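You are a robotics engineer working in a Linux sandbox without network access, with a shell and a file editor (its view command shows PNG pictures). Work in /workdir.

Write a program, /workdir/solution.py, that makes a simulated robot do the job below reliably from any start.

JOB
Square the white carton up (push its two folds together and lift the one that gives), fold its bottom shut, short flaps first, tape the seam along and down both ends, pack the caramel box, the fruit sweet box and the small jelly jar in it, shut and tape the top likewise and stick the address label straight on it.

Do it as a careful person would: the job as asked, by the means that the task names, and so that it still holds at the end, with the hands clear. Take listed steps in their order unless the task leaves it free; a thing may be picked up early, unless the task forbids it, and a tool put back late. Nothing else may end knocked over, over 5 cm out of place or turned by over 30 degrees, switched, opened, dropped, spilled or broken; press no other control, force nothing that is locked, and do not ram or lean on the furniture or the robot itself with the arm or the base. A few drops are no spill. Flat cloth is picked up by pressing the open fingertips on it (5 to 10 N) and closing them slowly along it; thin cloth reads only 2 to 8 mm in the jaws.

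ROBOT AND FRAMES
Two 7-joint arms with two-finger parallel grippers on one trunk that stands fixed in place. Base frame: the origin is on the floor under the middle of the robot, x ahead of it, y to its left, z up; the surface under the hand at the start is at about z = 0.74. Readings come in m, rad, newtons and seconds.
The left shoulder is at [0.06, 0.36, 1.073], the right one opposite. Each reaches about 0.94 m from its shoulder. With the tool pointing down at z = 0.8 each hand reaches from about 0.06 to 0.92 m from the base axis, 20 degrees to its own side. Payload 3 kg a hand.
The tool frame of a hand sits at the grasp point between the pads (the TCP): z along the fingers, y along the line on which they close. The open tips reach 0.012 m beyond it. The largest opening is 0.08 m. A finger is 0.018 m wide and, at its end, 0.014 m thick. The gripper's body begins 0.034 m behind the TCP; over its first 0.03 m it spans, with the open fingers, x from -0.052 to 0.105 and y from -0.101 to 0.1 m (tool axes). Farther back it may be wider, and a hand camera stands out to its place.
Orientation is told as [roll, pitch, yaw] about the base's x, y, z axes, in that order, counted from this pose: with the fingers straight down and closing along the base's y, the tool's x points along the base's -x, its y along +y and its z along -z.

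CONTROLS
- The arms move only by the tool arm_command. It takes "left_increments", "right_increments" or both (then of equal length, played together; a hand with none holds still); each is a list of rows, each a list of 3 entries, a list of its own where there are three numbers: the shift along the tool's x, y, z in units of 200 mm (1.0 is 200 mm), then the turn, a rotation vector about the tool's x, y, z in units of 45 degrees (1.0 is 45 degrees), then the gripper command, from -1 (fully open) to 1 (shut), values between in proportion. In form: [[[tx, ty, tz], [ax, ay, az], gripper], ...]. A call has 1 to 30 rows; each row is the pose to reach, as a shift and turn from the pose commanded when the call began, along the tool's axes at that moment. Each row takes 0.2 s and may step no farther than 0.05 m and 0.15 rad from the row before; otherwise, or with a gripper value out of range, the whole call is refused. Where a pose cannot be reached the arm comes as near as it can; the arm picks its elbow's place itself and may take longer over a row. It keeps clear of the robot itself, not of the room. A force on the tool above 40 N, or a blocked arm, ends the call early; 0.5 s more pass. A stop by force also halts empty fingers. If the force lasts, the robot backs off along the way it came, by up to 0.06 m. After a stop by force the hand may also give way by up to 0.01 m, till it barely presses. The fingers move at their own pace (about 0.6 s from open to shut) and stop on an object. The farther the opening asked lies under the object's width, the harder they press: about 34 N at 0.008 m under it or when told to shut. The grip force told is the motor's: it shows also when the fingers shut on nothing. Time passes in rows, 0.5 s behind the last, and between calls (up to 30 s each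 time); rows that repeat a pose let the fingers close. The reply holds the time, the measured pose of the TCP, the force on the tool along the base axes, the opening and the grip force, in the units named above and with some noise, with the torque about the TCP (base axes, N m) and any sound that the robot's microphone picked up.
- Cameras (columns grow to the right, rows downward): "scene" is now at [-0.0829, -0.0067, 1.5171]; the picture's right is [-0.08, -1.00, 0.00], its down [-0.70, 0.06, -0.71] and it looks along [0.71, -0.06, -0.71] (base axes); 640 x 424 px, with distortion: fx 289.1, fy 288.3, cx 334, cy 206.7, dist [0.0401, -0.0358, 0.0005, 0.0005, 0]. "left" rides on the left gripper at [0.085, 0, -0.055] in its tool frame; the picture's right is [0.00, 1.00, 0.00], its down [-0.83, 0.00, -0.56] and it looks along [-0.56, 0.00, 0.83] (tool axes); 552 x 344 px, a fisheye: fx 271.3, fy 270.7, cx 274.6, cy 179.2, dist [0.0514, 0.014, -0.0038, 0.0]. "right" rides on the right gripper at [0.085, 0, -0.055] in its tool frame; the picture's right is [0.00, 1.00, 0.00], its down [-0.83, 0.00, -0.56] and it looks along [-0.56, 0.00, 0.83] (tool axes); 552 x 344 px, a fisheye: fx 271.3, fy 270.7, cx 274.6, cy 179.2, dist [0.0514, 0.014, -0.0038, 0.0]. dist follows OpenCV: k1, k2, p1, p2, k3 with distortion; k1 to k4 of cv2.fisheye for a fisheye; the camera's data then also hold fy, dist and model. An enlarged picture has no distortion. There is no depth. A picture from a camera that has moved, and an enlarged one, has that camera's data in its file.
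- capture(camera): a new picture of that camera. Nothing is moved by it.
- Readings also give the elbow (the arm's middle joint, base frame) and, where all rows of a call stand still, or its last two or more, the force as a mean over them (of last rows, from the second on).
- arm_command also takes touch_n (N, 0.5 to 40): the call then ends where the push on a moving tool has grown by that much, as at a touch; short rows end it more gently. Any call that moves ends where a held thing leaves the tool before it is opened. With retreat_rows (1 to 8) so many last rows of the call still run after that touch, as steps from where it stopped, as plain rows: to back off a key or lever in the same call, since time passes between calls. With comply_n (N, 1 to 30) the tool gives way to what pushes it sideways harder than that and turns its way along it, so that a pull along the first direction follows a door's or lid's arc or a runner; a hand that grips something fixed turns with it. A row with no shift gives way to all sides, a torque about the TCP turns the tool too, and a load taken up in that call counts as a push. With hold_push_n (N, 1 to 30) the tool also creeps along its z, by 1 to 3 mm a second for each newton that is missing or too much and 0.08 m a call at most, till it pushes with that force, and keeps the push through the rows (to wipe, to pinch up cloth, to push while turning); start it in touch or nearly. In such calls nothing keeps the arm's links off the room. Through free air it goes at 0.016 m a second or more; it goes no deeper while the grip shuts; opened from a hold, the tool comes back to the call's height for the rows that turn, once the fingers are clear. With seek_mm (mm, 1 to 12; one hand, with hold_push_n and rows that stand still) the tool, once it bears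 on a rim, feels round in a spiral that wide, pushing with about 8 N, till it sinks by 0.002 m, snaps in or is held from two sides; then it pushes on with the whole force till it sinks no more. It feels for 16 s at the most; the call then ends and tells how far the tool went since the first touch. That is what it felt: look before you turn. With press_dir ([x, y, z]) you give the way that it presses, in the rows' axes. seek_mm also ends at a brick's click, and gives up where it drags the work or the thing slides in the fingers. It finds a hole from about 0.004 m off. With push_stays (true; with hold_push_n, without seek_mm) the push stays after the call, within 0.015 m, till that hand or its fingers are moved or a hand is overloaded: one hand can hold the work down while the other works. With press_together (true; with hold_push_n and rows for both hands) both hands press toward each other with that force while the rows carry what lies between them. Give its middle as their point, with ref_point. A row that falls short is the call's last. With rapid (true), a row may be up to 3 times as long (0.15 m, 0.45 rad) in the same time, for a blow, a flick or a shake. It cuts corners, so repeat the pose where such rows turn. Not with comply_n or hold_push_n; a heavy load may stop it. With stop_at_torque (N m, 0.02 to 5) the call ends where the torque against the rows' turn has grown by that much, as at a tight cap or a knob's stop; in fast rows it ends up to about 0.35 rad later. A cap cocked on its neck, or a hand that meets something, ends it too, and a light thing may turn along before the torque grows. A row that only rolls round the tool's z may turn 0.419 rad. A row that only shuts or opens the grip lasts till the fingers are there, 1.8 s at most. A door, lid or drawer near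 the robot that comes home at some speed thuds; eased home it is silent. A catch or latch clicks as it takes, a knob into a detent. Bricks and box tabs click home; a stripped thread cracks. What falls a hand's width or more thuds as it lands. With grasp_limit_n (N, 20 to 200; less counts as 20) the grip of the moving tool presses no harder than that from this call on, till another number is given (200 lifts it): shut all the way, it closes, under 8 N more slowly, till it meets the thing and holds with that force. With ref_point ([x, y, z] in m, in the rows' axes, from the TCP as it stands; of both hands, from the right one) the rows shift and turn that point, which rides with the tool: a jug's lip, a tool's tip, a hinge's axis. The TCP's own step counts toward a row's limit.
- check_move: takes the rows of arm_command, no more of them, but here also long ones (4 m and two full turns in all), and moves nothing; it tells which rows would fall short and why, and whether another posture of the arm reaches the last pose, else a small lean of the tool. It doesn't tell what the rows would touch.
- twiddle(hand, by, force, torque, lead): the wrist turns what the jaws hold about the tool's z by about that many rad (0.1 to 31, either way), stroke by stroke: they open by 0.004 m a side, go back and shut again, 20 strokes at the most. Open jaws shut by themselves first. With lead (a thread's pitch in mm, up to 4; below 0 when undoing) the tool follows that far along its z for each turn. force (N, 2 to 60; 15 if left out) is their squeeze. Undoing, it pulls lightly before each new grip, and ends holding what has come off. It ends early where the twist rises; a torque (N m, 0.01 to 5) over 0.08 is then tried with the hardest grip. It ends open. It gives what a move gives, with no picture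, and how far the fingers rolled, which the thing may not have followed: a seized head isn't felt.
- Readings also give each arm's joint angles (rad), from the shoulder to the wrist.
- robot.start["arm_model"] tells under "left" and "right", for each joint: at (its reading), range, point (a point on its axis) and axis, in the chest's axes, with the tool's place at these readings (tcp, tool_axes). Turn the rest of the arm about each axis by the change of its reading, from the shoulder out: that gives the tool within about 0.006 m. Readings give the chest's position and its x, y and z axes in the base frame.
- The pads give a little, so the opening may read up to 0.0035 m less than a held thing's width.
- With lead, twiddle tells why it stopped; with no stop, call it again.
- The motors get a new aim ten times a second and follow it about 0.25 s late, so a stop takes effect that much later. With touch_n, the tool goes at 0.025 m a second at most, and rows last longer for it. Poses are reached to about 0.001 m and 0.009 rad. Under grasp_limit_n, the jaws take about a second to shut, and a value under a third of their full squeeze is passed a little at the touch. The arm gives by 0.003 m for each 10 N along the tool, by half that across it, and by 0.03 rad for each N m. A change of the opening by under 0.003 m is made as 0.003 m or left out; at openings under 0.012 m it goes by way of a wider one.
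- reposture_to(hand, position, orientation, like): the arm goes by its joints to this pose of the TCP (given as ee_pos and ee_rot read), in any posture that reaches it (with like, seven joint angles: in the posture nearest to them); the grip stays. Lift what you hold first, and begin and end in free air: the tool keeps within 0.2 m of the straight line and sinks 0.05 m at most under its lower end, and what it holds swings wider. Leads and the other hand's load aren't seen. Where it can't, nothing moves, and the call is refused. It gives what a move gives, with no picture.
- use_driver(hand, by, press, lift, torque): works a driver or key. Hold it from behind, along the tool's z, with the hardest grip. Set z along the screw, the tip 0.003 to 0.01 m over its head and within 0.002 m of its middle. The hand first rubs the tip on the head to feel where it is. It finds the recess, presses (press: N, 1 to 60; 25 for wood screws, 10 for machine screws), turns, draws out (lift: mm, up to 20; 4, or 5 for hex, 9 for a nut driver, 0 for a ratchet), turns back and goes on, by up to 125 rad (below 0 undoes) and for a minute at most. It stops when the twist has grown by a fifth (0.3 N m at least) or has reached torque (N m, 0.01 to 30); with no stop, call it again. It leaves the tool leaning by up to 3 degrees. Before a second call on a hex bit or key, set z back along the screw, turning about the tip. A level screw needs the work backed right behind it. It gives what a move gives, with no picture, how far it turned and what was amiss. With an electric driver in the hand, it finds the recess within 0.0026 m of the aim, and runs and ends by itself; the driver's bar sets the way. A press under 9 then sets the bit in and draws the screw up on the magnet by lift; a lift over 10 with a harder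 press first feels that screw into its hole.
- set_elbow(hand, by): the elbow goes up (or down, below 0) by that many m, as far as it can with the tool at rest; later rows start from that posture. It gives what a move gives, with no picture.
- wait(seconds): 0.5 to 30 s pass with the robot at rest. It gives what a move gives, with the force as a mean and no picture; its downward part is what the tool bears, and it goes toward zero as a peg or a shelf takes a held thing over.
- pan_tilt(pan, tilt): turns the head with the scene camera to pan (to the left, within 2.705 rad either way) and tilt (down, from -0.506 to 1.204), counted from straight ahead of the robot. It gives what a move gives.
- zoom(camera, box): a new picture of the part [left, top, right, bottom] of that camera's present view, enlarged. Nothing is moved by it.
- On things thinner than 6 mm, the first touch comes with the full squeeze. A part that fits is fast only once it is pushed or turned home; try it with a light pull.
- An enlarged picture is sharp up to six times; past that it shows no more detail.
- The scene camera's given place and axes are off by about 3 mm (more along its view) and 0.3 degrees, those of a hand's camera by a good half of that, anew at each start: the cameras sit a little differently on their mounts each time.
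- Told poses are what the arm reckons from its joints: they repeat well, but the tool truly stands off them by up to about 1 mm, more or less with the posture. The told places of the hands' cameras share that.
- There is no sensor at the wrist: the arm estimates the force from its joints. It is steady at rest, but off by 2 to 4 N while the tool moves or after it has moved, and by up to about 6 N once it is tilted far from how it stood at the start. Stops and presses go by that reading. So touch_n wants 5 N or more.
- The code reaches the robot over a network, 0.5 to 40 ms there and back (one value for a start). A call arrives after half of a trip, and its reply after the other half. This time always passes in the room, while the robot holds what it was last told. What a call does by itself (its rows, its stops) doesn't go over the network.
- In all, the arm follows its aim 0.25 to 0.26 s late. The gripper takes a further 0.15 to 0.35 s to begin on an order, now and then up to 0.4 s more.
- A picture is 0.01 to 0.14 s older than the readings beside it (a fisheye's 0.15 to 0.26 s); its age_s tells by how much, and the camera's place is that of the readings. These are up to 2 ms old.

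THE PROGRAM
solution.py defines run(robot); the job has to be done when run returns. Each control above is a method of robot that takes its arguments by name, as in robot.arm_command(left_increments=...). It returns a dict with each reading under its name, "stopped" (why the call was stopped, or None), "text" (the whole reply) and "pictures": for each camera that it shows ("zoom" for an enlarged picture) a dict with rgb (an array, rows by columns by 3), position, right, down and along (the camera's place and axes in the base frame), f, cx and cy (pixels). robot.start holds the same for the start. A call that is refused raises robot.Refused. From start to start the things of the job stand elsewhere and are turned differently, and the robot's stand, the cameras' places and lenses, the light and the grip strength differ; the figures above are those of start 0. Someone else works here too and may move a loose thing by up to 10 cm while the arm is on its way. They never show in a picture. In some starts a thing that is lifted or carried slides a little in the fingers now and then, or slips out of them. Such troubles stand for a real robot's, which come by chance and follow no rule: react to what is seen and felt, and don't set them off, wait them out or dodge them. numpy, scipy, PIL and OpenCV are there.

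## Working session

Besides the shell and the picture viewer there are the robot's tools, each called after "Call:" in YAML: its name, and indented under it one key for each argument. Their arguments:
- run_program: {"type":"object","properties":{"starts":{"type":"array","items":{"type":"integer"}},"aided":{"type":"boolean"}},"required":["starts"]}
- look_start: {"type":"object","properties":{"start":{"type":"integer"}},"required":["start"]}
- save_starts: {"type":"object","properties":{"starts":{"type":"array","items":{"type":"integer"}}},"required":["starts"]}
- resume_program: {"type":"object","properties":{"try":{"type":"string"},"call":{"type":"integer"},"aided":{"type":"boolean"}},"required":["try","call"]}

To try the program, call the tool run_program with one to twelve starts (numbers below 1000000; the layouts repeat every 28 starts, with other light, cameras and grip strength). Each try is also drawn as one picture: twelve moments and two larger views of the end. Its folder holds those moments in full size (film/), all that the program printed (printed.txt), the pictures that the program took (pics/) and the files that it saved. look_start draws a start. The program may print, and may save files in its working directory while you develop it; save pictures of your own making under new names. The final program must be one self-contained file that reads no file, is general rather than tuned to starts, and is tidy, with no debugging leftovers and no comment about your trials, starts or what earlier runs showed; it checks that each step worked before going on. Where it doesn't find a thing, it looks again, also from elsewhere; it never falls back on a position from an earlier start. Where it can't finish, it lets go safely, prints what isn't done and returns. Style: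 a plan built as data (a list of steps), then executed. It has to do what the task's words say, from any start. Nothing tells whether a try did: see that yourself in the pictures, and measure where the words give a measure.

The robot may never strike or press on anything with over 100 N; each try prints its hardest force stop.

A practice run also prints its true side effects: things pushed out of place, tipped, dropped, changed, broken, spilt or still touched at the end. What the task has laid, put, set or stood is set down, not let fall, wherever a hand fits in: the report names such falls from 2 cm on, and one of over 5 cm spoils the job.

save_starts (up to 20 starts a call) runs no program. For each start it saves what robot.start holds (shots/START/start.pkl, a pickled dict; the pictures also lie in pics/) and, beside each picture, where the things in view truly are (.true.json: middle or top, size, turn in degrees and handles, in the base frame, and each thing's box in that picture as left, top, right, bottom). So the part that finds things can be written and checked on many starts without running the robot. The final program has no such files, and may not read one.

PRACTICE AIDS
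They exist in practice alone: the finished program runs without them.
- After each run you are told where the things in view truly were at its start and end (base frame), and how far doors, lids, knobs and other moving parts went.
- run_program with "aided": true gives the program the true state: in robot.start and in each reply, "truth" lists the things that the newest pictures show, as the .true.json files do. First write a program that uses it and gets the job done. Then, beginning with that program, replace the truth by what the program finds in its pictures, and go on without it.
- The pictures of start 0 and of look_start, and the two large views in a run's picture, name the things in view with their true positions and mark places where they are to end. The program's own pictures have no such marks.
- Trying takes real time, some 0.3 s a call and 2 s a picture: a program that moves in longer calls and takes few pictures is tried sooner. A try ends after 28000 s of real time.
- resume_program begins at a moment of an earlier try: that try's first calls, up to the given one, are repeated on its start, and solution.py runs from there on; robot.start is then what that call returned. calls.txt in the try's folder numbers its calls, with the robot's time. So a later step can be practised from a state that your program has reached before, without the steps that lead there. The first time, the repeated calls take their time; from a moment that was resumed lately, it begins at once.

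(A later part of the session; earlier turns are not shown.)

```bash
cd /workdir && cat src/f_job.py
```

```text
# ---------------------------------------------------------------- finding and handling things

BOTTOM_UP, UPRIGHT = 2 * HIGH + FLAP + CARD / 2, 2 * HIGH + CARD    # heights of the carton

# What can be carried: its width in the jaws, the grip that it bears, the turn after which it looks the same, balls that cover it.
Load = namedtuple('Load', 'width force period balls')
LOADS = {name: Load(width - 0.002, 20, 30 if name == JAR else 180,
                    [(x, 0, height / 2 + 0.008, width / 2 + 0.006) for x in np.linspace(-1, 1, 3) * (length - width) / 2])
         for name, (length, width, height) in GOODS.items()}
LOADS['tape gun'] = Load(0.022, 200, 360, GUN_BALLS)


def carried(balls, grip):
    return [(*grip.inverse().at(*ball[:3]), ball[3]) for ball in balls]


class Job:
    """What is known of the things on the table, and the ways of finding and handling them."""

    def __init__(self, robot):
        self.rig = Rig(robot)
        self.places = {}
        self.carton = None
        self.held = {}
        self.layout = None
        self.bench = None
        self.pinch = None
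        self.tries = 0

    def note(self, name, place):
        self.places[name] = vec(*place)
        self.rig.room[name] = placed(THINGS[name].blocks, laid(*place))

    def note_tube(self, x, y, yaw, angle):
        self.places['tube'] = vec(x, y, yaw, angle)
        self.rig.room['carton'] = placed([block((-0.135, 0.13 + 2 * WIDE * max(0, cos(angle))), (-0.14, 0.14), (0, 0.18))], laid(x, y, yaw))

    def note_carton(self, **changes):
        self.carton = self.carton.changed(**changes)
        self.rig.room['carton'] = self.carton.blocks()

    def find(self, name, views, area, sure=0.45):
        """Looks for a thing within an area of these views; tells whether it is there."""
        thing = THINGS[name]
        others = [box for n in THINGS if n not in (name, 'table') for box in self.rig.room.get(n, [])]
        place, score, view = max(((*spot(view, thing.outline, area, thing.yaws, thing.cell, others), view) for view in views),
                                 key=lambda found: found[1])
        place, share = fit([view], lambda *at: thing.outline.moved(laid(*at)), place, vec(0.01, 0.01, 5))
        self.log('find', name, place, score, share)
        if score < sure or share < 0.4:
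            return False
        self.note(name, place)
        return True

    def log(self, *words):
        pass

    def search(self, *names):
        """Looks for things all over the table: with the head first, then with the hands."""
        rig = self.rig
        rig.park(*HANDS)
        whole = rig.view('scene')
        if 'table' not in self.places and not self.find('table', [whole], Box((0.88, 0, 0), np.eye(3), (0.2, 0.4, 0)), 0.3):
            raise Failed('the table is not to be seen')
        table = laid(*self.places['table'])
        for name in names:
            rig.room.pop(name, None)

        def vantages():
            yield [whole] + [rig.view('scene', [table.at(*p) for p in oblong(0.33, 0.45, 0, -0.07, y)]) for y in (0.25, -0.25)]
            for y in (0.45, 0.15, -0.15, -0.45):
                yield self.look_at(table.at(-0.15, y, 0), [HANDS[y < 0]])

        for views in vantages():
            names = [name for name in names if not self.find(name, views, Box(
                table.at(0.1 if name == 'leaflet' else -0.1, 0, 0), table.R, (0.16 if name == 'leaflet' else 0.28, 0.68, 0)))]
            if not names:
                return
        raise Failed('the %s is not to be seen' % names[0])

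    def look_at(self, target, hands):
        """Views of the target from above, by those of the hands that get there, or else by the head."""
        rig, cameras = self.rig, []
        for hand in sorted(hands, key=lambda hand: norm(rig.pose(hand).p - target)):
            outs = [turn(Z, -SIDE[hand] * a) @ X for a in (140, 110, 170, 80)]
            with suppress(Unreachable):
                rig.approach(hand, [[Pose(target + out * 0.139 + Z * 0.277, axes(-Z, out), 0.08)] for out in outs], dislike=0.15)
                cameras.append(hand)
        return [rig.view(camera) for camera in sorted(cameras) or ['scene']]

    def reach_for(self, hand, name, paths, dislike=0.0):
        """Takes the hand to a thing and looks at it from there, till it lies as expected; gives the path that was chosen."""
        for _ in range(4):
            expected = self.places[name]
            index = self.rig.approach(hand, paths(laid(*expected)), [name], dislike)
            if not self.find(name, [self.rig.view(hand)], around(expected, 0.13)):
                self.search(name)
                continue
            swing = wrap(self.places[name][2] - expected[2], 180) * (name != JAR)
            self.note(name, (*self.places[name][:2], expected[2] + swing))
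            if norm(self.places[name][:2] - expected[:2]) < 0.025 and abs(swing) < 8:
                return index, paths(laid(*self.places[name]))[index]
        raise Failed('the %s does not stay where it is' % name)

    def measure(self, views, place, doubt):
        """The carton's place near this one according to the views, and the share of its outline that they show there."""
        values, share = fit(views, self.carton.panels, [*place, 0, 0, 0, 0, 0], vec(doubt, doubt, 400 * doubt, 4, 4, 4, 4, 4), 0.008 + 0.8 * doubt)
        self.log('sight' if doubt > 0.01 else 'confirm', values, share)
        return values[:3], share * (abs(values[3]) < 8)

    def sight(self, hands=HANDS):
        """Measures where the standing carton is, and pushes it back if it has left the place chosen for it."""
        rig = self.rig
        for tried in range(5):
            views = self.look_at(self.carton.at(0, 0, -0.03), hands)
            place, share = self.measure(views, self.carton.place, 0.02)
            if share < 0.75:
                place, share = max((place, share), self.measure(views, hunt(views[0], self.carton.panels, place), 0.02), key=lambda found: found[1])
            if share < 0.52:
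                rig.park(*HANDS)
                self.note_carton(place=hunt(rig.view('scene'), self.carton.panels, self.carton.place))
                continue
            self.note_carton(place=place)
            if norm((place - self.bench) / (1, 1, 250)) < 0.025 + 0.005 * tried or not self.push_carton():
                return views
        raise Failed('the carton does not stand as it should')

    def push_carton(self):
        """Pushes the standing carton toward its place, away from the table's edge first; tells whether a hand could do so."""
        rig, pushed = self.rig, False
        u, w, _ = laid(*self.bench).R.T
        ahead = [(along * ((laid(*self.bench).p - self.carton.pose.p) @ along), along, axis) for along, axis in ((u, X), (w, Y))]
        for shift, along, axis in sorted(ahead, key=lambda option: -option[0][0]):
            goal = vec(*(self.carton.pose.p + shift)[:2], self.bench[2])
            if norm((goal - self.carton.place) / (1, 1, 250)) > 0.012:
                paths = push_paths(self.carton, goal, -np.sign(shift @ along) * axis)
                with suppress(Failed):
                    hand, index = rig.approach_either(paths, ['carton', 'pushed'])
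                    *push, away = paths[index]
                    rig.move(hand, *push, step=0.005, touch_n=12)
                    self.log('pushed', hand, shift)
                    rig.move(hand, rig.pose(hand) + (away.p - push[-1].p))
                    self.note_carton(place=goal)
                    pushed = True
        return pushed

    def confirm(self, views):
        """Makes sure from these views that the carton still stands where it was measured, and gives its place in them."""
        place, share = self.measure(views, self.carton.place, 0.005)
        if share < 0.4 - 0.04 * self.tries or norm(place[:2] - self.carton.place[:2]) > 0.012 + 0.005 * self.tries:
            raise Failed('the carton has moved')
        return place

    def close_in(self, paths):
        """Takes both hands to the carton; gives the path that each of them is to follow."""
        self.sight()
        chosen = self.rig.approach_both(paths(self.carton), ['carton'])
        self.confirm([self.rig.view(camera) for camera in (*HANDS, 'scene')])
        return chosen

    def lower(self, hand, goal, beyond=0.0, force=8):
        """Lowers the hand to the goal or till it touches; tells how far above the goal it ended."""
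        rig = self.rig
        if rig.pose(hand).p[2] < goal.p[2] + 0.012 or not rig.move(hand, goal + Z * 0.01, step=0.005, touch_n=12):
            rig.move(hand, goal - Z * beyond, step=0.0013, touch_n=force)
        return rig.pose(hand).p[2] - goal.p[2]

    def rise(self, hand, by):
        self.rig.move(hand, self.rig.pose(hand) + Z * by)

    def drag(self, hand, path, force):
        """Presses the fingertips on a thing and slides it along over the table."""
        rig, (_, start, end, away) = self.rig, path
        rig.move(hand, start + Z * 0.015)
        self.lower(hand, start, 0.012, 6)
        rig.press(hand, [rig.pose(hand)] * 4, -Z, force)
        rig.press(hand, [start, *between([start, end], 0.006, 0.03)], -Z, force)
        rig.move(hand, away)

    def slide(self, hand, name, goal, point, force):
        """Drags a thing by this point of it till it lies at the goal."""
        for tried in range(5):
            _, path = self.reach_for(hand, name, lambda pose: drag_paths(pose, laid(*goal), point), 0.02)
            if norm(path[2].p - path[1].p) < 0.008 + 0.002 * tried and abs(wrap(self.places[name][2] - goal[2])) < 3 + tried:
                return
            self.drag(hand, path, force)
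            self.note(name, goal)
        raise Failed('the %s does not slide along' % name)

    def take(self, hand, name, grips, dislike=0.0, skews=(0,)):
        """Picks a thing up with one of these grips; jaws that come down askew turn it as they shut."""
        rig, (width, force, period, balls) = self.rig, LOADS[name]
        choices = [(grip, grip.turned(turn(Z, spin + skew), 0).jaws(0.08 if skew else grip.opening))
                   for skew in skews for grip in grips for spin in range(0, 360, period)]
        for _ in range(4):
            index, (over, grip) = self.reach_for(hand, name, lambda pose: [[above(pose @ g), pose @ g] for _, g in choices], dislike)
            rig.move(hand, over, between([over, grip], 0.011)[4])
            if self.lower(hand, grip) < 0.004:
                rig.jaws(hand, 0, grasp_limit_n=force)
                if abs(rig.width(hand) - width) < 0.007:
                    lost = rig.move(hand, grip.jaws(0) + Z * 0.01, over.jaws(0), step=0.01)
                    if not lost and abs(rig.width(hand) - width) < 0.007:
                        del rig.room[name]
                        return self.hold(hand, name, choices[index][0])
            rig.jaws(hand, grip.opening)
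            rig.move(hand, over)
        raise Failed('the %s cannot be gripped' % name)

    def hold(self, hand, name, grip):
        self.held[hand] = name, grip
        self.rig.load[hand] = carried(LOADS[name].balls, grip)

    def check_hold(self, hand):
        name, _ = self.held[hand]
        if abs(self.rig.width(hand) - LOADS[name].width) > 0.01:
            self.let_go(hand, 0.08)
            self.search(name)
            raise Failed('the %s has slipped out of the hand' % name)

    def back_off(self):
        """Lifts the hands clear of whatever they are near, takes them aside, and looks for what they have lost."""
        rig = self.rig
        hands = sorted(HANDS, key=lambda hand: -rig.pose(hand).p[2])
        for hand, _ in product(hands, range(6)):
            with suppress(Failed):
                if rig.clearance(hand, rig.joints(hand)[None], ['arm'])[0] < 0.02:
                    rig.move(hand, rig.pose(hand) + Z * 0.05, step=0.005, touch_n=15)
        for hand in hands * 2:
            with suppress(Failed):
                rig.park(hand)
        for hand in list(self.held):
            with suppress(Failed):
                self.check_hold(hand)

    def give_up(self):
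        """Sets down what the hands hold, each thing where it was taken from."""
        for hand, (name, _) in list(self.held.items()):
            with suppress(Failed):
                self.put(hand, [self.places[name] + Z * spin for spin in range(0, 360, 90)])
        self.back_off()

    def let_go(self, hand, opening):
        self.rig.jaws(hand, opening)
        self.rig.load[hand] = []
        del self.held[hand]

    def put(self, hand, places, droop=0.0):
        """Sets what the hand holds, which may hang lower by so much, down at one of these places on the table."""
        name, grip = self.held[hand]
        paths = [[above(goal) + Z * droop, goal + Z * 0.012] for place in places for goal in [laid(*place) @ grip.jaws(0)]]
        index = self.rig.approach(hand, paths, dislike=0.02)
        over, near = paths[index]
        self.check_hold(hand)
        self.rig.move(hand, near + Z * 0.003, step=0.005, touch_n=15)
        self.lower(hand, near - Z * 0.012, 0.001)
        self.let_go(hand, grip.opening)
        self.note(name, places[index])
        self.rig.move(hand, over.jaws(grip.opening))


def around(place, reach):
    return Box((*place[:2], 0), np.eye(3), (reach, reach, 0))


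def above(grip):
    """Where a hand waits before it goes to this grip."""
    return grip + unit(Z - grip.R[:, 2]) * 0.1
```

```bash
cd /workdir && cat src/a_geom.py src/c_rig.py src/d_wthings.py src/h_plan.py
```

```text
from collections import namedtuple
from contextlib import suppress
from copy import copy
from itertools import islice, product

import cv2
import numpy as np
from scipy import ndimage
from scipy.optimize import least_squares
from scipy.spatial.transform import Rotation

# ---------------------------------------------------------------- geometry

X, Y, Z = np.eye(3)
TABLE = 0.74
HANDS = ('left', 'right')
SIDE = {'left': -1, 'right': 1}
DOWN = np.diag([-1.0, 1.0, -1.0])


class Failed(Exception):
    """A step did not work."""


class Unreachable(Failed):
    """No way was found for an arm."""


def vec(*a):
    return np.array(a, float)


def sin(deg):
    return np.sin(np.radians(deg))


def cos(deg):
    return np.cos(np.radians(deg))


def norm(v):
    return np.linalg.norm(v, axis=-1)


def unit(v):
    return v / norm(v)[..., None]


def heading(v):
    return np.degrees(np.arctan2(v[1], v[0]))


def wrap(deg, period=360):
    return (deg + period / 2) % period - period / 2


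def turn(axis, deg):
    return Rotation.from_rotvec(axis * np.radians(deg)).as_matrix()


def axes(z, x):
    """The frame with this z axis whose x axis is nearest to x."""
    z = unit(z)
    x = unit(x - z * (x @ z))
    return np.stack([x, np.cross(z, x), z], 1)


def steps(a, b, size):
    return np.linspace(a, b, int(np.ceil(abs(b - a) / size)) + 1)


class Pose:
    """Place and axes of a thing, or of a tool with the opening of its jaws."""

    def __init__(self, p, R, opening=0.0):
        self.p, self.R, self.opening = np.array(p, float), R, opening

    def __add__(self, shift):
        return Pose(self.p + shift, self.R, self.opening)

    def __sub__(self, shift):
        return Pose(self.p - shift, self.R, self.opening)

    def __matmul__(self, inner):
        return Pose(self.p + self.R @ inner.p, self.R @ inner.R, inner.opening)

    def inverse(self):
        return Pose(-self.p @ self.R, self.R.T)

    def at(self, *local):
        return self.p + self.R @ vec(*local)

    def all(self, points):
        return np.array(points)[:, :3] @ self.R.T + self.p

    def jaws(self, opening):
        return Pose(self.p, self.R, opening)

    def turned(self, R, about):
        return Pose(about + R @ (self.p - about), R @ self.R, self.opening)


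def laid(x, y, yaw):
    return Pose((x, y, TABLE), turn(Z, yaw))


def place_of(pose):
    return vec(*pose.p[:2], heading(pose.R[:, 0]))


def between(poses, step=0.03, angle=0.12):
    """Evenly spaced poses through the given ones, without the first."""
    out = []
    for a, b in zip(poses, poses[1:]):
        rv = Rotation.from_matrix(a.R.T @ b.R).as_rotvec()
        n = int(max(1, np.ceil(norm(b.p - a.p) / step), np.ceil(norm(rv) / angle)))
        for k in np.arange(1, n + 1) / n:
            out.append(Pose(a.p + (b.p - a.p) * k, a.R @ Rotation.from_rotvec(rv * k).as_matrix(), b.opening))
    return out


class Box:
    """A block in the room: middle, axes and half sizes."""

    def __init__(self, c, R, half):
        self.c, self.R, self.half = np.array(c, float), R, np.array(half, float)

    def at(self, *local):
        return self.c + self.R @ vec(*local)


def distance(boxes, points):
    """How far each point is from the nearest of the boxes."""
    R = np.float32([box.R for box in boxes]).transpose(2, 0, 1)
    middle, half = np.float32([(box.c @ box.R, box.half) for box in boxes]).transpose(1, 2, 0)[..., None]
    d = np.abs(R @ np.float32(points).reshape(-1, 3).T - middle) - half
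    return (np.sqrt((np.maximum(d, 0) ** 2).sum(0)) + np.minimum(d.max(0), 0)).min(0).reshape(points.shape[:-1])


def apart(a, a_radii, b, b_radii):
    """The least gap between two sets of balls, for each row of their middles."""
    squares = np.einsum('nki,nki->nk', a, a)[:, :, None] + np.einsum('nki,nki->nk', b, b)[:, None] - 2 * a @ b.transpose(0, 2, 1)
    return (np.sqrt(np.abs(squares)) - (a_radii[:, None] + b_radii)).min((1, 2))


# ---------------------------------------------------------------- moving the robot

Way = namedtuple('Way', 'cost index track poses opening')
Pair = namedtuple('Pair', 'cost left right')


def other(hand):
    return HANDS[hand == 'left']


def crowding(gaps):
    """How awkward it is for the arms to work with these gaps between them."""
    return np.interp(gaps.min(), (0.002, 0.014, 0.04), (3, 1, 0), left=np.inf)


def rest(hand):
    return Pose((0.3, -SIDE[hand] * 0.52, 1.15), DOWN)


class Rig:
    """The robot, with what is known of the room round it."""

    def __init__(self, robot):
        self.robot = robot
        self.reading = robot.wait(seconds=0.5)
        self.opening = {h: self.width(h) for h in HANDS}
        self.load = {h: [] for h in HANDS}
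        self.views = {}
        self.room = {'table': [Box((1.0, 0, TABLE), np.eye(3), (0.62, 1.5, 0.1))],
                     'stand': [Box((-0.15, 0, 1.0), np.eye(3), (0.15, 0.13, 0.62)),
                               Box((0, 0, TABLE - 0.1), np.eye(3), (0.18, 0.6, 0.1))]}
        self.random = np.random.default_rng(0)
        self.seeds = np.clip(self.random.normal(Q_EASY, 1.0, (70, 7)), Q_LOW, Q_HIGH)

    def imagine(self, without=(), load=(), **things):
        """The robot in a room that lacks some things and has others, with this load in its right hand."""
        rig = copy(self)
        rig.room = {name: boxes for name, boxes in self.room.items() if name not in without} | things
        rig.load = {'left': [], 'right': list(load)}
        return rig

    def joints(self, hand):
        return np.array(self.reading[hand + '_joint angles'])

    def pose(self, hand):
        R = Rotation.from_euler('xyz', self.reading[hand + '_ee_rot']).as_matrix() @ DOWN
        return Pose(self.reading[hand + '_ee_pos'], R, self.opening[hand])

    def width(self, hand):
        return self.reading[hand + '_grip_width']

    def play(self, paths, aimed=None, **options):
        """Runs the rows of one hand or both; tells whether they were stopped early.

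        A hand that bears on something keeps its push, unless the pose at which it was last aimed is given.
        """
        count = max(map(len, paths.values()))
        for first in range(0, count, 30):
            rows, ends = {}, {}
            for hand, path in paths.items():
                now = aimed or self.pose(hand)
                part = [path[min(i, len(path) - 1)] for i in range(first, min(count, first + 30))]
                rows[hand + '_increments'] = [
                    [(now.R.T @ (to.p - now.p) / 0.2).tolist(),
                     (Rotation.from_matrix(now.R.T @ to.R).as_rotvec(degrees=True) / 45).tolist(),
                     float(np.clip(1 - to.opening / 0.04, -1, 1))] for to in part]
                self.opening[hand], ends[hand] = part[-1].opening, part[-1].p
            aimed = aimed and part[-1]
            self.reading = self.robot.arm_command(**rows, **options)
            if self.reading['stopped']:
                return True
            if 'out of reach' in self.reading['text'] and (aimed or max(norm(self.pose(hand).p - ends[hand]) for hand in ends) > 0.012):
                raise Failed('an arm cannot follow its path')
        return False

    def move(self, hand, *poses, step=0.02, **options):
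        return self.play({hand: between([self.pose(hand), *poses], step)}, **options)

    def move_both(self, goals, step=0.02, **options):
        return self.play({h: between([self.pose(h), goals[h]], step) for h in goals}, **options)

    def progress(self, hand, path):
        """To which pose of the path the hand has got."""
        return np.argmin([norm(pose.p - self.pose(hand).p) for pose in path])

    def retrace(self, paths, count):
        """Takes the hands back along their paths, by so many poses at most."""
        self.play({hand: between([self.pose(hand), *path[self.progress(hand, path[1:])::-1][:count - 1]]) for hand, path in paths.items()})

    def jaws(self, hand, opening, **options):
        if opening != self.opening[hand]:
            self.play({hand: [self.pose(hand).jaws(opening)]}, **options)

    def fitted(self, hand, path, way):
        """The path, shifted along this way so that it begins level with the hand."""
        return [pose + way * ((self.pose(hand).p - path[0].p) @ way) for pose in path]

    def press(self, hand, path, way, force, **options):
        """Follows the path from where the hand is while pushing this way with this force."""
        for first in range(0, len(path) - 1, 29):
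            self.play({hand: self.fitted(hand, path[first:first + 30], way)},
                      hold_push_n=force, press_dir=(way @ self.pose(hand).R).tolist(), **options)

    def balls(self, hand, Q, opening=None):
        fingers = finger_balls(self.opening[hand] if opening is None else opening)
        return body(hand, Q, fingers + self.load[hand])

    def gaps(self, points, ignore=()):
        """How far each point is from the nearest thing in the room."""
        return distance([box for name in self.room if name not in ignore for box in self.room[name]], points)

    def hand_gap(self, hand, poses, ignore=()):
        """The least gap between the hand with its load and the room at these poses."""
        balls = np.vstack([HAND_BALLS, finger_balls(poses[0].opening) + self.load[hand]])
        return (self.gaps(np.array([pose.all(balls) for pose in poses]), ignore) - balls[:, 3]).min()

    def clearance(self, hand, Q, ignore=(), opening=None):
        """For each row of joint angles, the least gap between this arm and anything else."""
        middles, radii = self.balls(hand, Q, opening)
        gaps = [(self.gaps(middles[:, FOOT:], ignore) - radii[FOOT:]).min(1),
                apart(middles[:, WRIST:], radii[WRIST:], middles[:, :FOOT + 1], radii[:FOOT + 1]) - 0.02]
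        if 'arm' not in ignore:
            gaps.append(apart(middles, radii, *self.balls(other(hand), self.joints(other(hand))[None])) - 0.01)
        return np.min(gaps, 0)

    def ways(self, hand, paths, ignore=(), dislike=0.0):
        """Postures in which the arm can follow one of the paths, best first; later paths are disliked by so much each."""
        found = []
        for index, path in enumerate(paths):
            if dislike and found and found[0].cost < dislike * index + 0.1:
                break
            poses = path[:1] + between(path, 0.04, 0.15)
            if self.hand_gap(hand, poses, ignore) < 0:
                continue
            tight = np.interp(self.hand_gap(hand, poses, [*ignore, 'table']), (0, 0.01, 0.02), (3, 0.6, 0))
            Q = stances(hand, path[0], np.vstack([self.joints(hand), self.seeds]))
            if not len(Q):
                continue
            tracks, miss = follow(hand, poses, Q)
            for track in tracks[miss < 1e-3]:
                middles, radii = body(hand, track[:4] if 'pushed' in ignore else track)
                arm = self.gaps(middles[:, FOOT:FLANGE]) - radii[FOOT:FLANGE]
                links = arm[:, :WRIST - FOOT].min()
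                if links > 0.012 and arm.min() > 0 and self.clearance(hand, track, ignore, path[0].opening).min() > 0:
                    moves = norm(np.diff(track, axis=0))
                    cost = (0.1 * norm(track - Q_EASY).mean() + 0.05 * (moves.sum() + norm(track[0] - self.joints(hand)))
                            + np.maximum(0, moves - 0.4).sum() + 3 * max(0, 0.3 - slack(track).min())
                            + 10 * max(0, 0.07 - links, 0.03 - arm.min()) + tight + dislike * index
                            + 0.4 * (norm(Q[miss > 1e-3] - track[0]) < 0.3).any())
                    found.append(Way(cost, index, track, poses, path[0].opening))
            found.sort(key=lambda way: way.cost)
        return found

    def pairs(self, paths, ignore=()):
        """Ways for the left and the right arm that keep clear of each other, best first."""
        sides = []
        for hand in HANDS:
            ways = self.ways(hand, paths[hand], ['arm', *ignore])
            ways = [way for index in range(len(paths[hand])) for way in [w for w in ways if w.index == index][:16:2]]
            sides.append([(way, *self.balls(hand, way.track[np.linspace(0, len(way.track) - 1, 20).astype(int)], way.opening))
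                          for way in ways])
        found = [Pair(left.cost + right.cost + crowding(apart(*a, *b)), left, right) for (left, *a), (right, *b) in product(*sides)
                 if left.index == right.index or 'alike' not in paths]
        return sorted((pair for pair in found if pair.cost < np.inf), key=lambda pair: pair.cost)

    def route(self, hand, goal):
        """Joint angles by way of which the arm gets to the goal through free air."""
        start = self.joints(hand)
        ends = self.clearance(hand, np.array([start, goal])) - 0.002

        def free(a, b):
            Q = np.linspace(a, b, int(np.abs(b - a).max() / 0.04) + 2)
            need = np.minimum(ends[0] + 0.04 * norm(Q - start), ends[1] + 0.04 * norm(Q - goal))
            return (self.clearance(hand, Q) > np.minimum(0.03, need)).all()

        if free(start, goal):
            return [goal]
        trees = [[[start]], [[goal]]]
        for i in range(600):
            via = start + np.clip(self.random.uniform(-0.4, 1.4), 0, 1) * (goal - start)
            via = solve(hand, tool_pose(hand, via) + self.random.normal(0.12 * Z, 0.05), via[None])[0][0]
            via = np.clip(self.random.normal(via, min(0.8, i / 250)), Q_LOW + 0.05, Q_HIGH - 0.05)
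            if self.clearance(hand, via[None])[0] < 0.03:
                continue
            joined = []
            for tree in trees:
                nearest = sorted(tree[1:], key=lambda branch: norm(branch[-1] - via))[:2]
                branch = next((b for b in tree[:1] + nearest if free(b[-1], via)), None)
                if branch:
                    tree.append(branch + [via])
                    joined.append(branch)
            if len(joined) == 2:
                return joined[0][1:] + [via] + joined[1][::-1]
        return None

    def swing(self, hand, goal, stride=0.7):
        start = self.joints(hand)
        for q in np.linspace(start, goal, int(np.abs(goal - start)[:6].max() / stride) + 2)[1:]:
            to = tool_pose(hand, q)
            try:
                self.reading = self.robot.reposture_to(
                    hand=hand, position=to.p.tolist(), like=q.tolist(),
                    orientation=Rotation.from_matrix(to.R @ DOWN).as_euler('xyz').tolist())
            except self.robot.Refused:
                if stride < 0.3:
                    raise
                self.swing(hand, q, 0.2)
            if self.reading['stopped']:
                raise Failed('the %s arm was stopped on its way' % hand)

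    def travel(self, hand, way):
        """Takes the arm to the beginning of a way; tells whether it got there, in a posture from which it can go on."""
        route = self.route(hand, way.track[0])
        try:
            for q in route or []:
                self.swing(hand, q)
        except self.robot.Refused:
            return False
        return bool(route) and follow(hand, way.poses, self.joints(hand)[None])[1][0] < 0.002

    def approach(self, hand, paths, ignore=(), dislike=0.0):
        """Takes the hand to the beginning of the path that suits the arm best, and tells which one that is."""
        for way in self.ways(hand, paths, ignore, dislike)[:12:2]:
            if self.travel(hand, way):
                self.jaws(hand, way.opening)
                return way.index
        raise Unreachable('the %s arm finds no way there' % hand)

    def approach_either(self, paths, ignore=(), dislike=0.0):
        """As approach, with the empty hand that suits best; gives that hand and its path."""
        rated = [(way.cost, hand) for hand in HANDS if not self.load[hand] for way in self.ways(hand, paths, ['arm', *ignore], dislike)[:1]]
        if not rated:
            raise Unreachable('neither arm finds a way there')
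        hand = min(rated)[1]
        self.park(other(hand))
        return hand, self.approach(hand, paths, ignore, dislike)

    def approach_both(self, paths, ignore=()):
        """Takes each hand to the beginning of one of its paths, and gives these paths."""
        for pair in self.pairs(paths, ignore)[:20:5]:
            ways = pair._asdict()
            order = sorted(HANDS, key=lambda h: -self.clearance(h, ways[h].track[:1], ignore)[0])
            if self.clearance(order[0], ways[order[0]].track[:1], ignore)[0] < 0:
                self.park(order[1])
            if all(self.travel(hand, ways[hand]) for hand in order):
                chosen = {hand: paths[hand][ways[hand].index] for hand in HANDS}
                self.move_both({hand: chosen[hand][0] for hand in HANDS})
                return chosen
        raise Unreachable('the arms find no way there together')

    def park(self, *hands):
        for hand in hands:
            goal = rest(hand).jaws(self.opening[hand])
            if norm(self.pose(hand).p - goal.p) > 0.02:
                self.approach(hand, [[goal], [goal + Z * 0.1 + Y * SIDE[hand] * 0.1]], dislike=2)

    def view(self, camera, around=None):
        """A new picture; an enlarged one if points are given that it should show."""
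        (a, a_size), (b, b_size) = (self.balls(hand, self.joints(hand)[None]) for hand in HANDS)
        parts = np.vstack([a[0], b[0]]), np.hstack([a_size, b_size])
        if around is None:
            self.views[camera] = View(self.robot.capture(camera=camera)['pictures'][camera], *parts)
            return self.views[camera]
        height, width, _ = self.views[camera].rgb.shape
        x, y = self.views[camera].pixels(np.array(around))
        box = np.clip([x.min(), y.min(), x.max(), y.max()], 0, [width, height] * 2).astype(int)
        return View(self.robot.zoom(camera=camera, box=box.tolist())['pictures']['zoom'], *parts)


# ---------------------------------------------------------------- the things
# The carton's axes are u (along its long walls, to the right), w (level, away from the robot) and up.

LONG, WIDE, HIGH, FLAP, CARD = 0.12, 0.085, 0.053, 0.086, 0.0035    # half lengths of the walls; flap; thickness
FOLDS = (-0.122, 0.292)     # where the flat carton ends along u
FLAT = 2    # the angle of its short walls as it comes
CARAMEL, FRUIT, JAR = 'caramel box', 'fruit sweet box', 'jelly jar'
GOODS = {CARAMEL: vec(0.095, 0.052, 0.034), FRUIT: vec(0.11, 0.048, 0.03), JAR: vec(0.052, 0.052, 0.058)}


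def block(x, y, z):
    """The box that spans these three ranges."""
    return Box(np.mean([x, y, z], 1), np.eye(3), np.ptp([x, y, z], axis=1) / 2)


def goods_blocks(name):
    length, width, height = GOODS[name]
    return [block((-length / 2, length / 2), (-width / 2, width / 2), (0, height))]


# Each thing that lies on the table: its outline, the turns and the grid to search with, and the blocks that it fills.
Thing = namedtuple('Thing', 'outline yaws cell blocks')
THINGS = {
    'table': Thing(
        Outline(edges(oblong(0.373, 0.698, 0), wood_edge, 0.03)), range(-25, 26), 0.008,
        [block((-0.378, 0.4), (-0.7, 0.7), (-0.7, 0)), block((0.19, 0.4), (-0.7, 0.7), (0, 0.34)),
         block((0.4, 1), (-2, 2), (-0.7, 2)), block((-2, 1), (-2, -0.98), (-0.7, 2))]),
    'leaflet': Thing(
        Outline(edges([(0.03, 0.21, 0), (0, 0.21, 0), (0, -0.21, 0), (0.03, -0.21, 0)], white_edge, 0.01, False)),
        range(-44, 45, 2), 0.005, [block((0.033 * i, 0.2), (-0.21, 0.21), (0, 0.067 * (i + 1))) for i in range(4)]),
    'flat carton': Thing(
        Outline(edges([(0.2875, -0.139, 0.0135), (0.2875, 0.139, 0.0135), (0.05, 0.139, 0.012), (-0.119, 0.139, 0.0035),
                       (-0.119, -0.139, 0.0035), (0.05, -0.139, 0.012)], white_edge, 0.012)),
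        range(-140, -39, 2), 0.006, [block(FOLDS, (-0.139, 0.139), (0, 0.014))]),
    'tape gun': Thing(
        Outline(edges(oblong(0.06, 0.011, 0.044, -0.092, -0.018), red_edge), edges(circle(0.038, 0.054, 0.037, 0.008), red_edge)),
        range(-75, 76, 3), 0.003,
        [block((-0.154, -0.017), (-0.031, -0.005), (0, 0.048)), block((-0.017, 0.091), (-0.05, 0.063), (0, 0.058)),
         block((0.091, 0.154), (-0.063, -0.01), (0, 0.058))]),
    'label': Thing(
        Outline(edges([(-0.03, -0.038, 0.075), *oblong(0.057, 0.038, 0.075)[:2], (-0.03, 0.038, 0.075)], dark_rim, closed=False),
                edges(oblong(0.057, 0.038, 0.075)[2:], white_edge, closed=False)),
        range(-76, 77, 4), 0.003,
        [block((-0.034, 0.086), (-0.061, 0.061), (0, 0.076)), block((-0.057, 0), (-0.038, 0.038), (0.07, 0.076))]),
    FRUIT: Thing(Outline(edges(oblong(0.05, 0.019, 0.03), green_rim)), range(0, 180, 5), 0.003, goods_blocks(FRUIT)),
    CARAMEL: Thing(Outline(edges(oblong(0.0425, 0.021, 0.034), yellow_rim)), range(0, 180, 5), 0.003, goods_blocks(CARAMEL)),
    JAR: Thing(Outline(edges(circle(0.022, 0.058), gold_edge)), [0], 0.003, goods_blocks(JAR))}


def placed(blocks, pose):
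    return [Box(pose.at(*box.c), pose.R @ box.R, box.half) for box in blocks]


def prism(corner, a, b, c):
    """The six sides of a slanted block."""
    return [(corner + shift * k, p, q) for shift, p, q in ((a, b, c), (b, a, c), (c, a, b)) for k in (0, 1)]


def lying_tube(x, y, yaw, angle):
    """The opened carton on its front wall, with the short walls at this angle to it."""
    pose = laid(x, y, yaw)
    u, w, _ = pose.R.T
    half = LONG + CARD / sin(max(angle, 60))
    return Panels(prism(pose.at(-half, -HIGH - FLAP + 0.001, 0), 2 * half * u, 2 * (HIGH + FLAP - 0.001) * w,
                        2 * WIDE * (u * cos(angle) + Z * sin(angle)) + 2 * CARD * Z))


class Carton:
    """The carton as it stands: its place, its height when shut, and how far its upper flaps are folded."""

    def __init__(self, place, height, short=0.0, long=0.0):
        self.place, self.height, self.short, self.long = vec(*place), height, short, long
        self.pose = laid(*place) + Z * height
        self.at = self.pose.at
        self.u, self.w, _ = self.pose.R.T

    def changed(self, **changes):
        return Carton(**dict(place=self.place, height=self.height, short=self.short, long=self.long) | changes)

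    def panels(self, x, y, yaw, skew=0.0, *bends):
        """Its outline at another place, out of square by so much, and with each flap bent a little further."""
        top = laid(x, y, yaw) + Z * self.height
        u, w = top.R[:, 0], turn(Z, skew) @ top.R[:, 1]
        a, b = u * (LONG + CARD), w * (WIDE + CARD)
        panels = prism(top.p - a - b - Z * CARD / 2, 2 * a, 2 * b, Z * (CARD - self.height))
        hinges = [(s * u, LONG, w * WIDE, 1.5, self.short) for s in (-1, 1)] + [(s * w, WIDE, u * LONG, 0.5, self.long) for s in (-1, 1)]
        for (out, reach, half, layers, angle), bend in zip(hinges, bends or [0] * 4):
            along = Z * cos(angle + bend) - out * sin(angle + bend)
            outside = out * cos(angle + bend) + Z * sin(angle + bend)
            panels.append((top.p + out * reach + (out / 2 + outside / 2 - Z * layers) * CARD - half, 2 * half, along * FLAP))
        return Panels(panels)

    def blocks(self):
        """Its walls and flaps, and its middle once the short flaps are down."""
        panels = self.panels(*self.place).panels
        return [Box(corner + (a + b) / 2, axes(np.cross(a, b), a), (norm(a) / 2, norm(b) / 2, 0))
                for corner, a, b in (panels if self.short else np.delete(panels, 4, 0))]


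# ---------------------------------------------------------------- the plan
# Each step: what it is, how it is done, and how many steps to go back if it fails.

Step = namedtuple('Step', 'what action back arguments', defaults=(0, ()))
PLAN = [
    Step('look the table over', survey),
    Step('choose where to work', plan_places, 1),
    Step('set the goods aside', clear_goods),
    Step('set the tape gun aside', park_gun),
    Step('slide the flat carton between the hands', slide_carton),
    Step('open the carton', open_carton, 1),
    Step('square the carton', square_carton, 2),
    Step('stand the carton bottom up', stand_carton_up, 1),
    Step('fold the short bottom flaps', fold_short_flaps),
    Step('fold the long bottom flaps', fold_long_flaps, 1),
    Step('take the tape gun', take_gun),
    Step('tape the bottom', tape_seam, 1),
    Step('put the tape gun down', put_gun),
    Step('check the bottom tape', check_tape, 3),
    Step('turn the carton upright', flip_carton),
    Step('check that it stands upright', check_upright, 1),
    Step('pack the caramel box', pack, 0, [CARAMEL]),
    Step('pack the fruit sweet box', pack, 0, [FRUIT]),
    Step('pack the jelly jar', pack, 0, [JAR]),
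    Step('fold the short top flaps', fold_short_flaps),
    Step('fold the long top flaps', fold_long_flaps, 1),
    Step('take the tape gun again', take_gun),
    Step('tape the top', tape_seam, 1),
    Step('put the tape gun down again', put_gun),
    Step('check the top tape', check_tape, 3),
    Step('slide the parcel aside', shift_parcel),
    Step('fetch the tape gun', fetch_gun),
    Step('slide the tape gun back', return_gun),
    Step('take the label', take_label),
    Step('stick the label on', stick_label),
    Step('press the label down', press_label),
    Step('check the label', check_label, 3),
    Step('take the hands away', stand_clear),
]
TRIES = 4


def run(robot):
    job, at, failures = Job(robot), 0, [0] * len(PLAN)
    while at < len(PLAN):
        step, job.tries = PLAN[at], max(failures[at:])
        try:
            step.action(job, *step.arguments)
            at += 1
        except (Failed, robot.Refused) as why:
            print('Could not %s: %s.' % (step.what, why))
            failures[at] += 1
            job.back_off()
            if failures[at] == TRIES:
                job.give_up()
                print('Not done: %s.' % '; '.join(step.what for step in PLAN[at:]))
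                return
            at -= step.back
```

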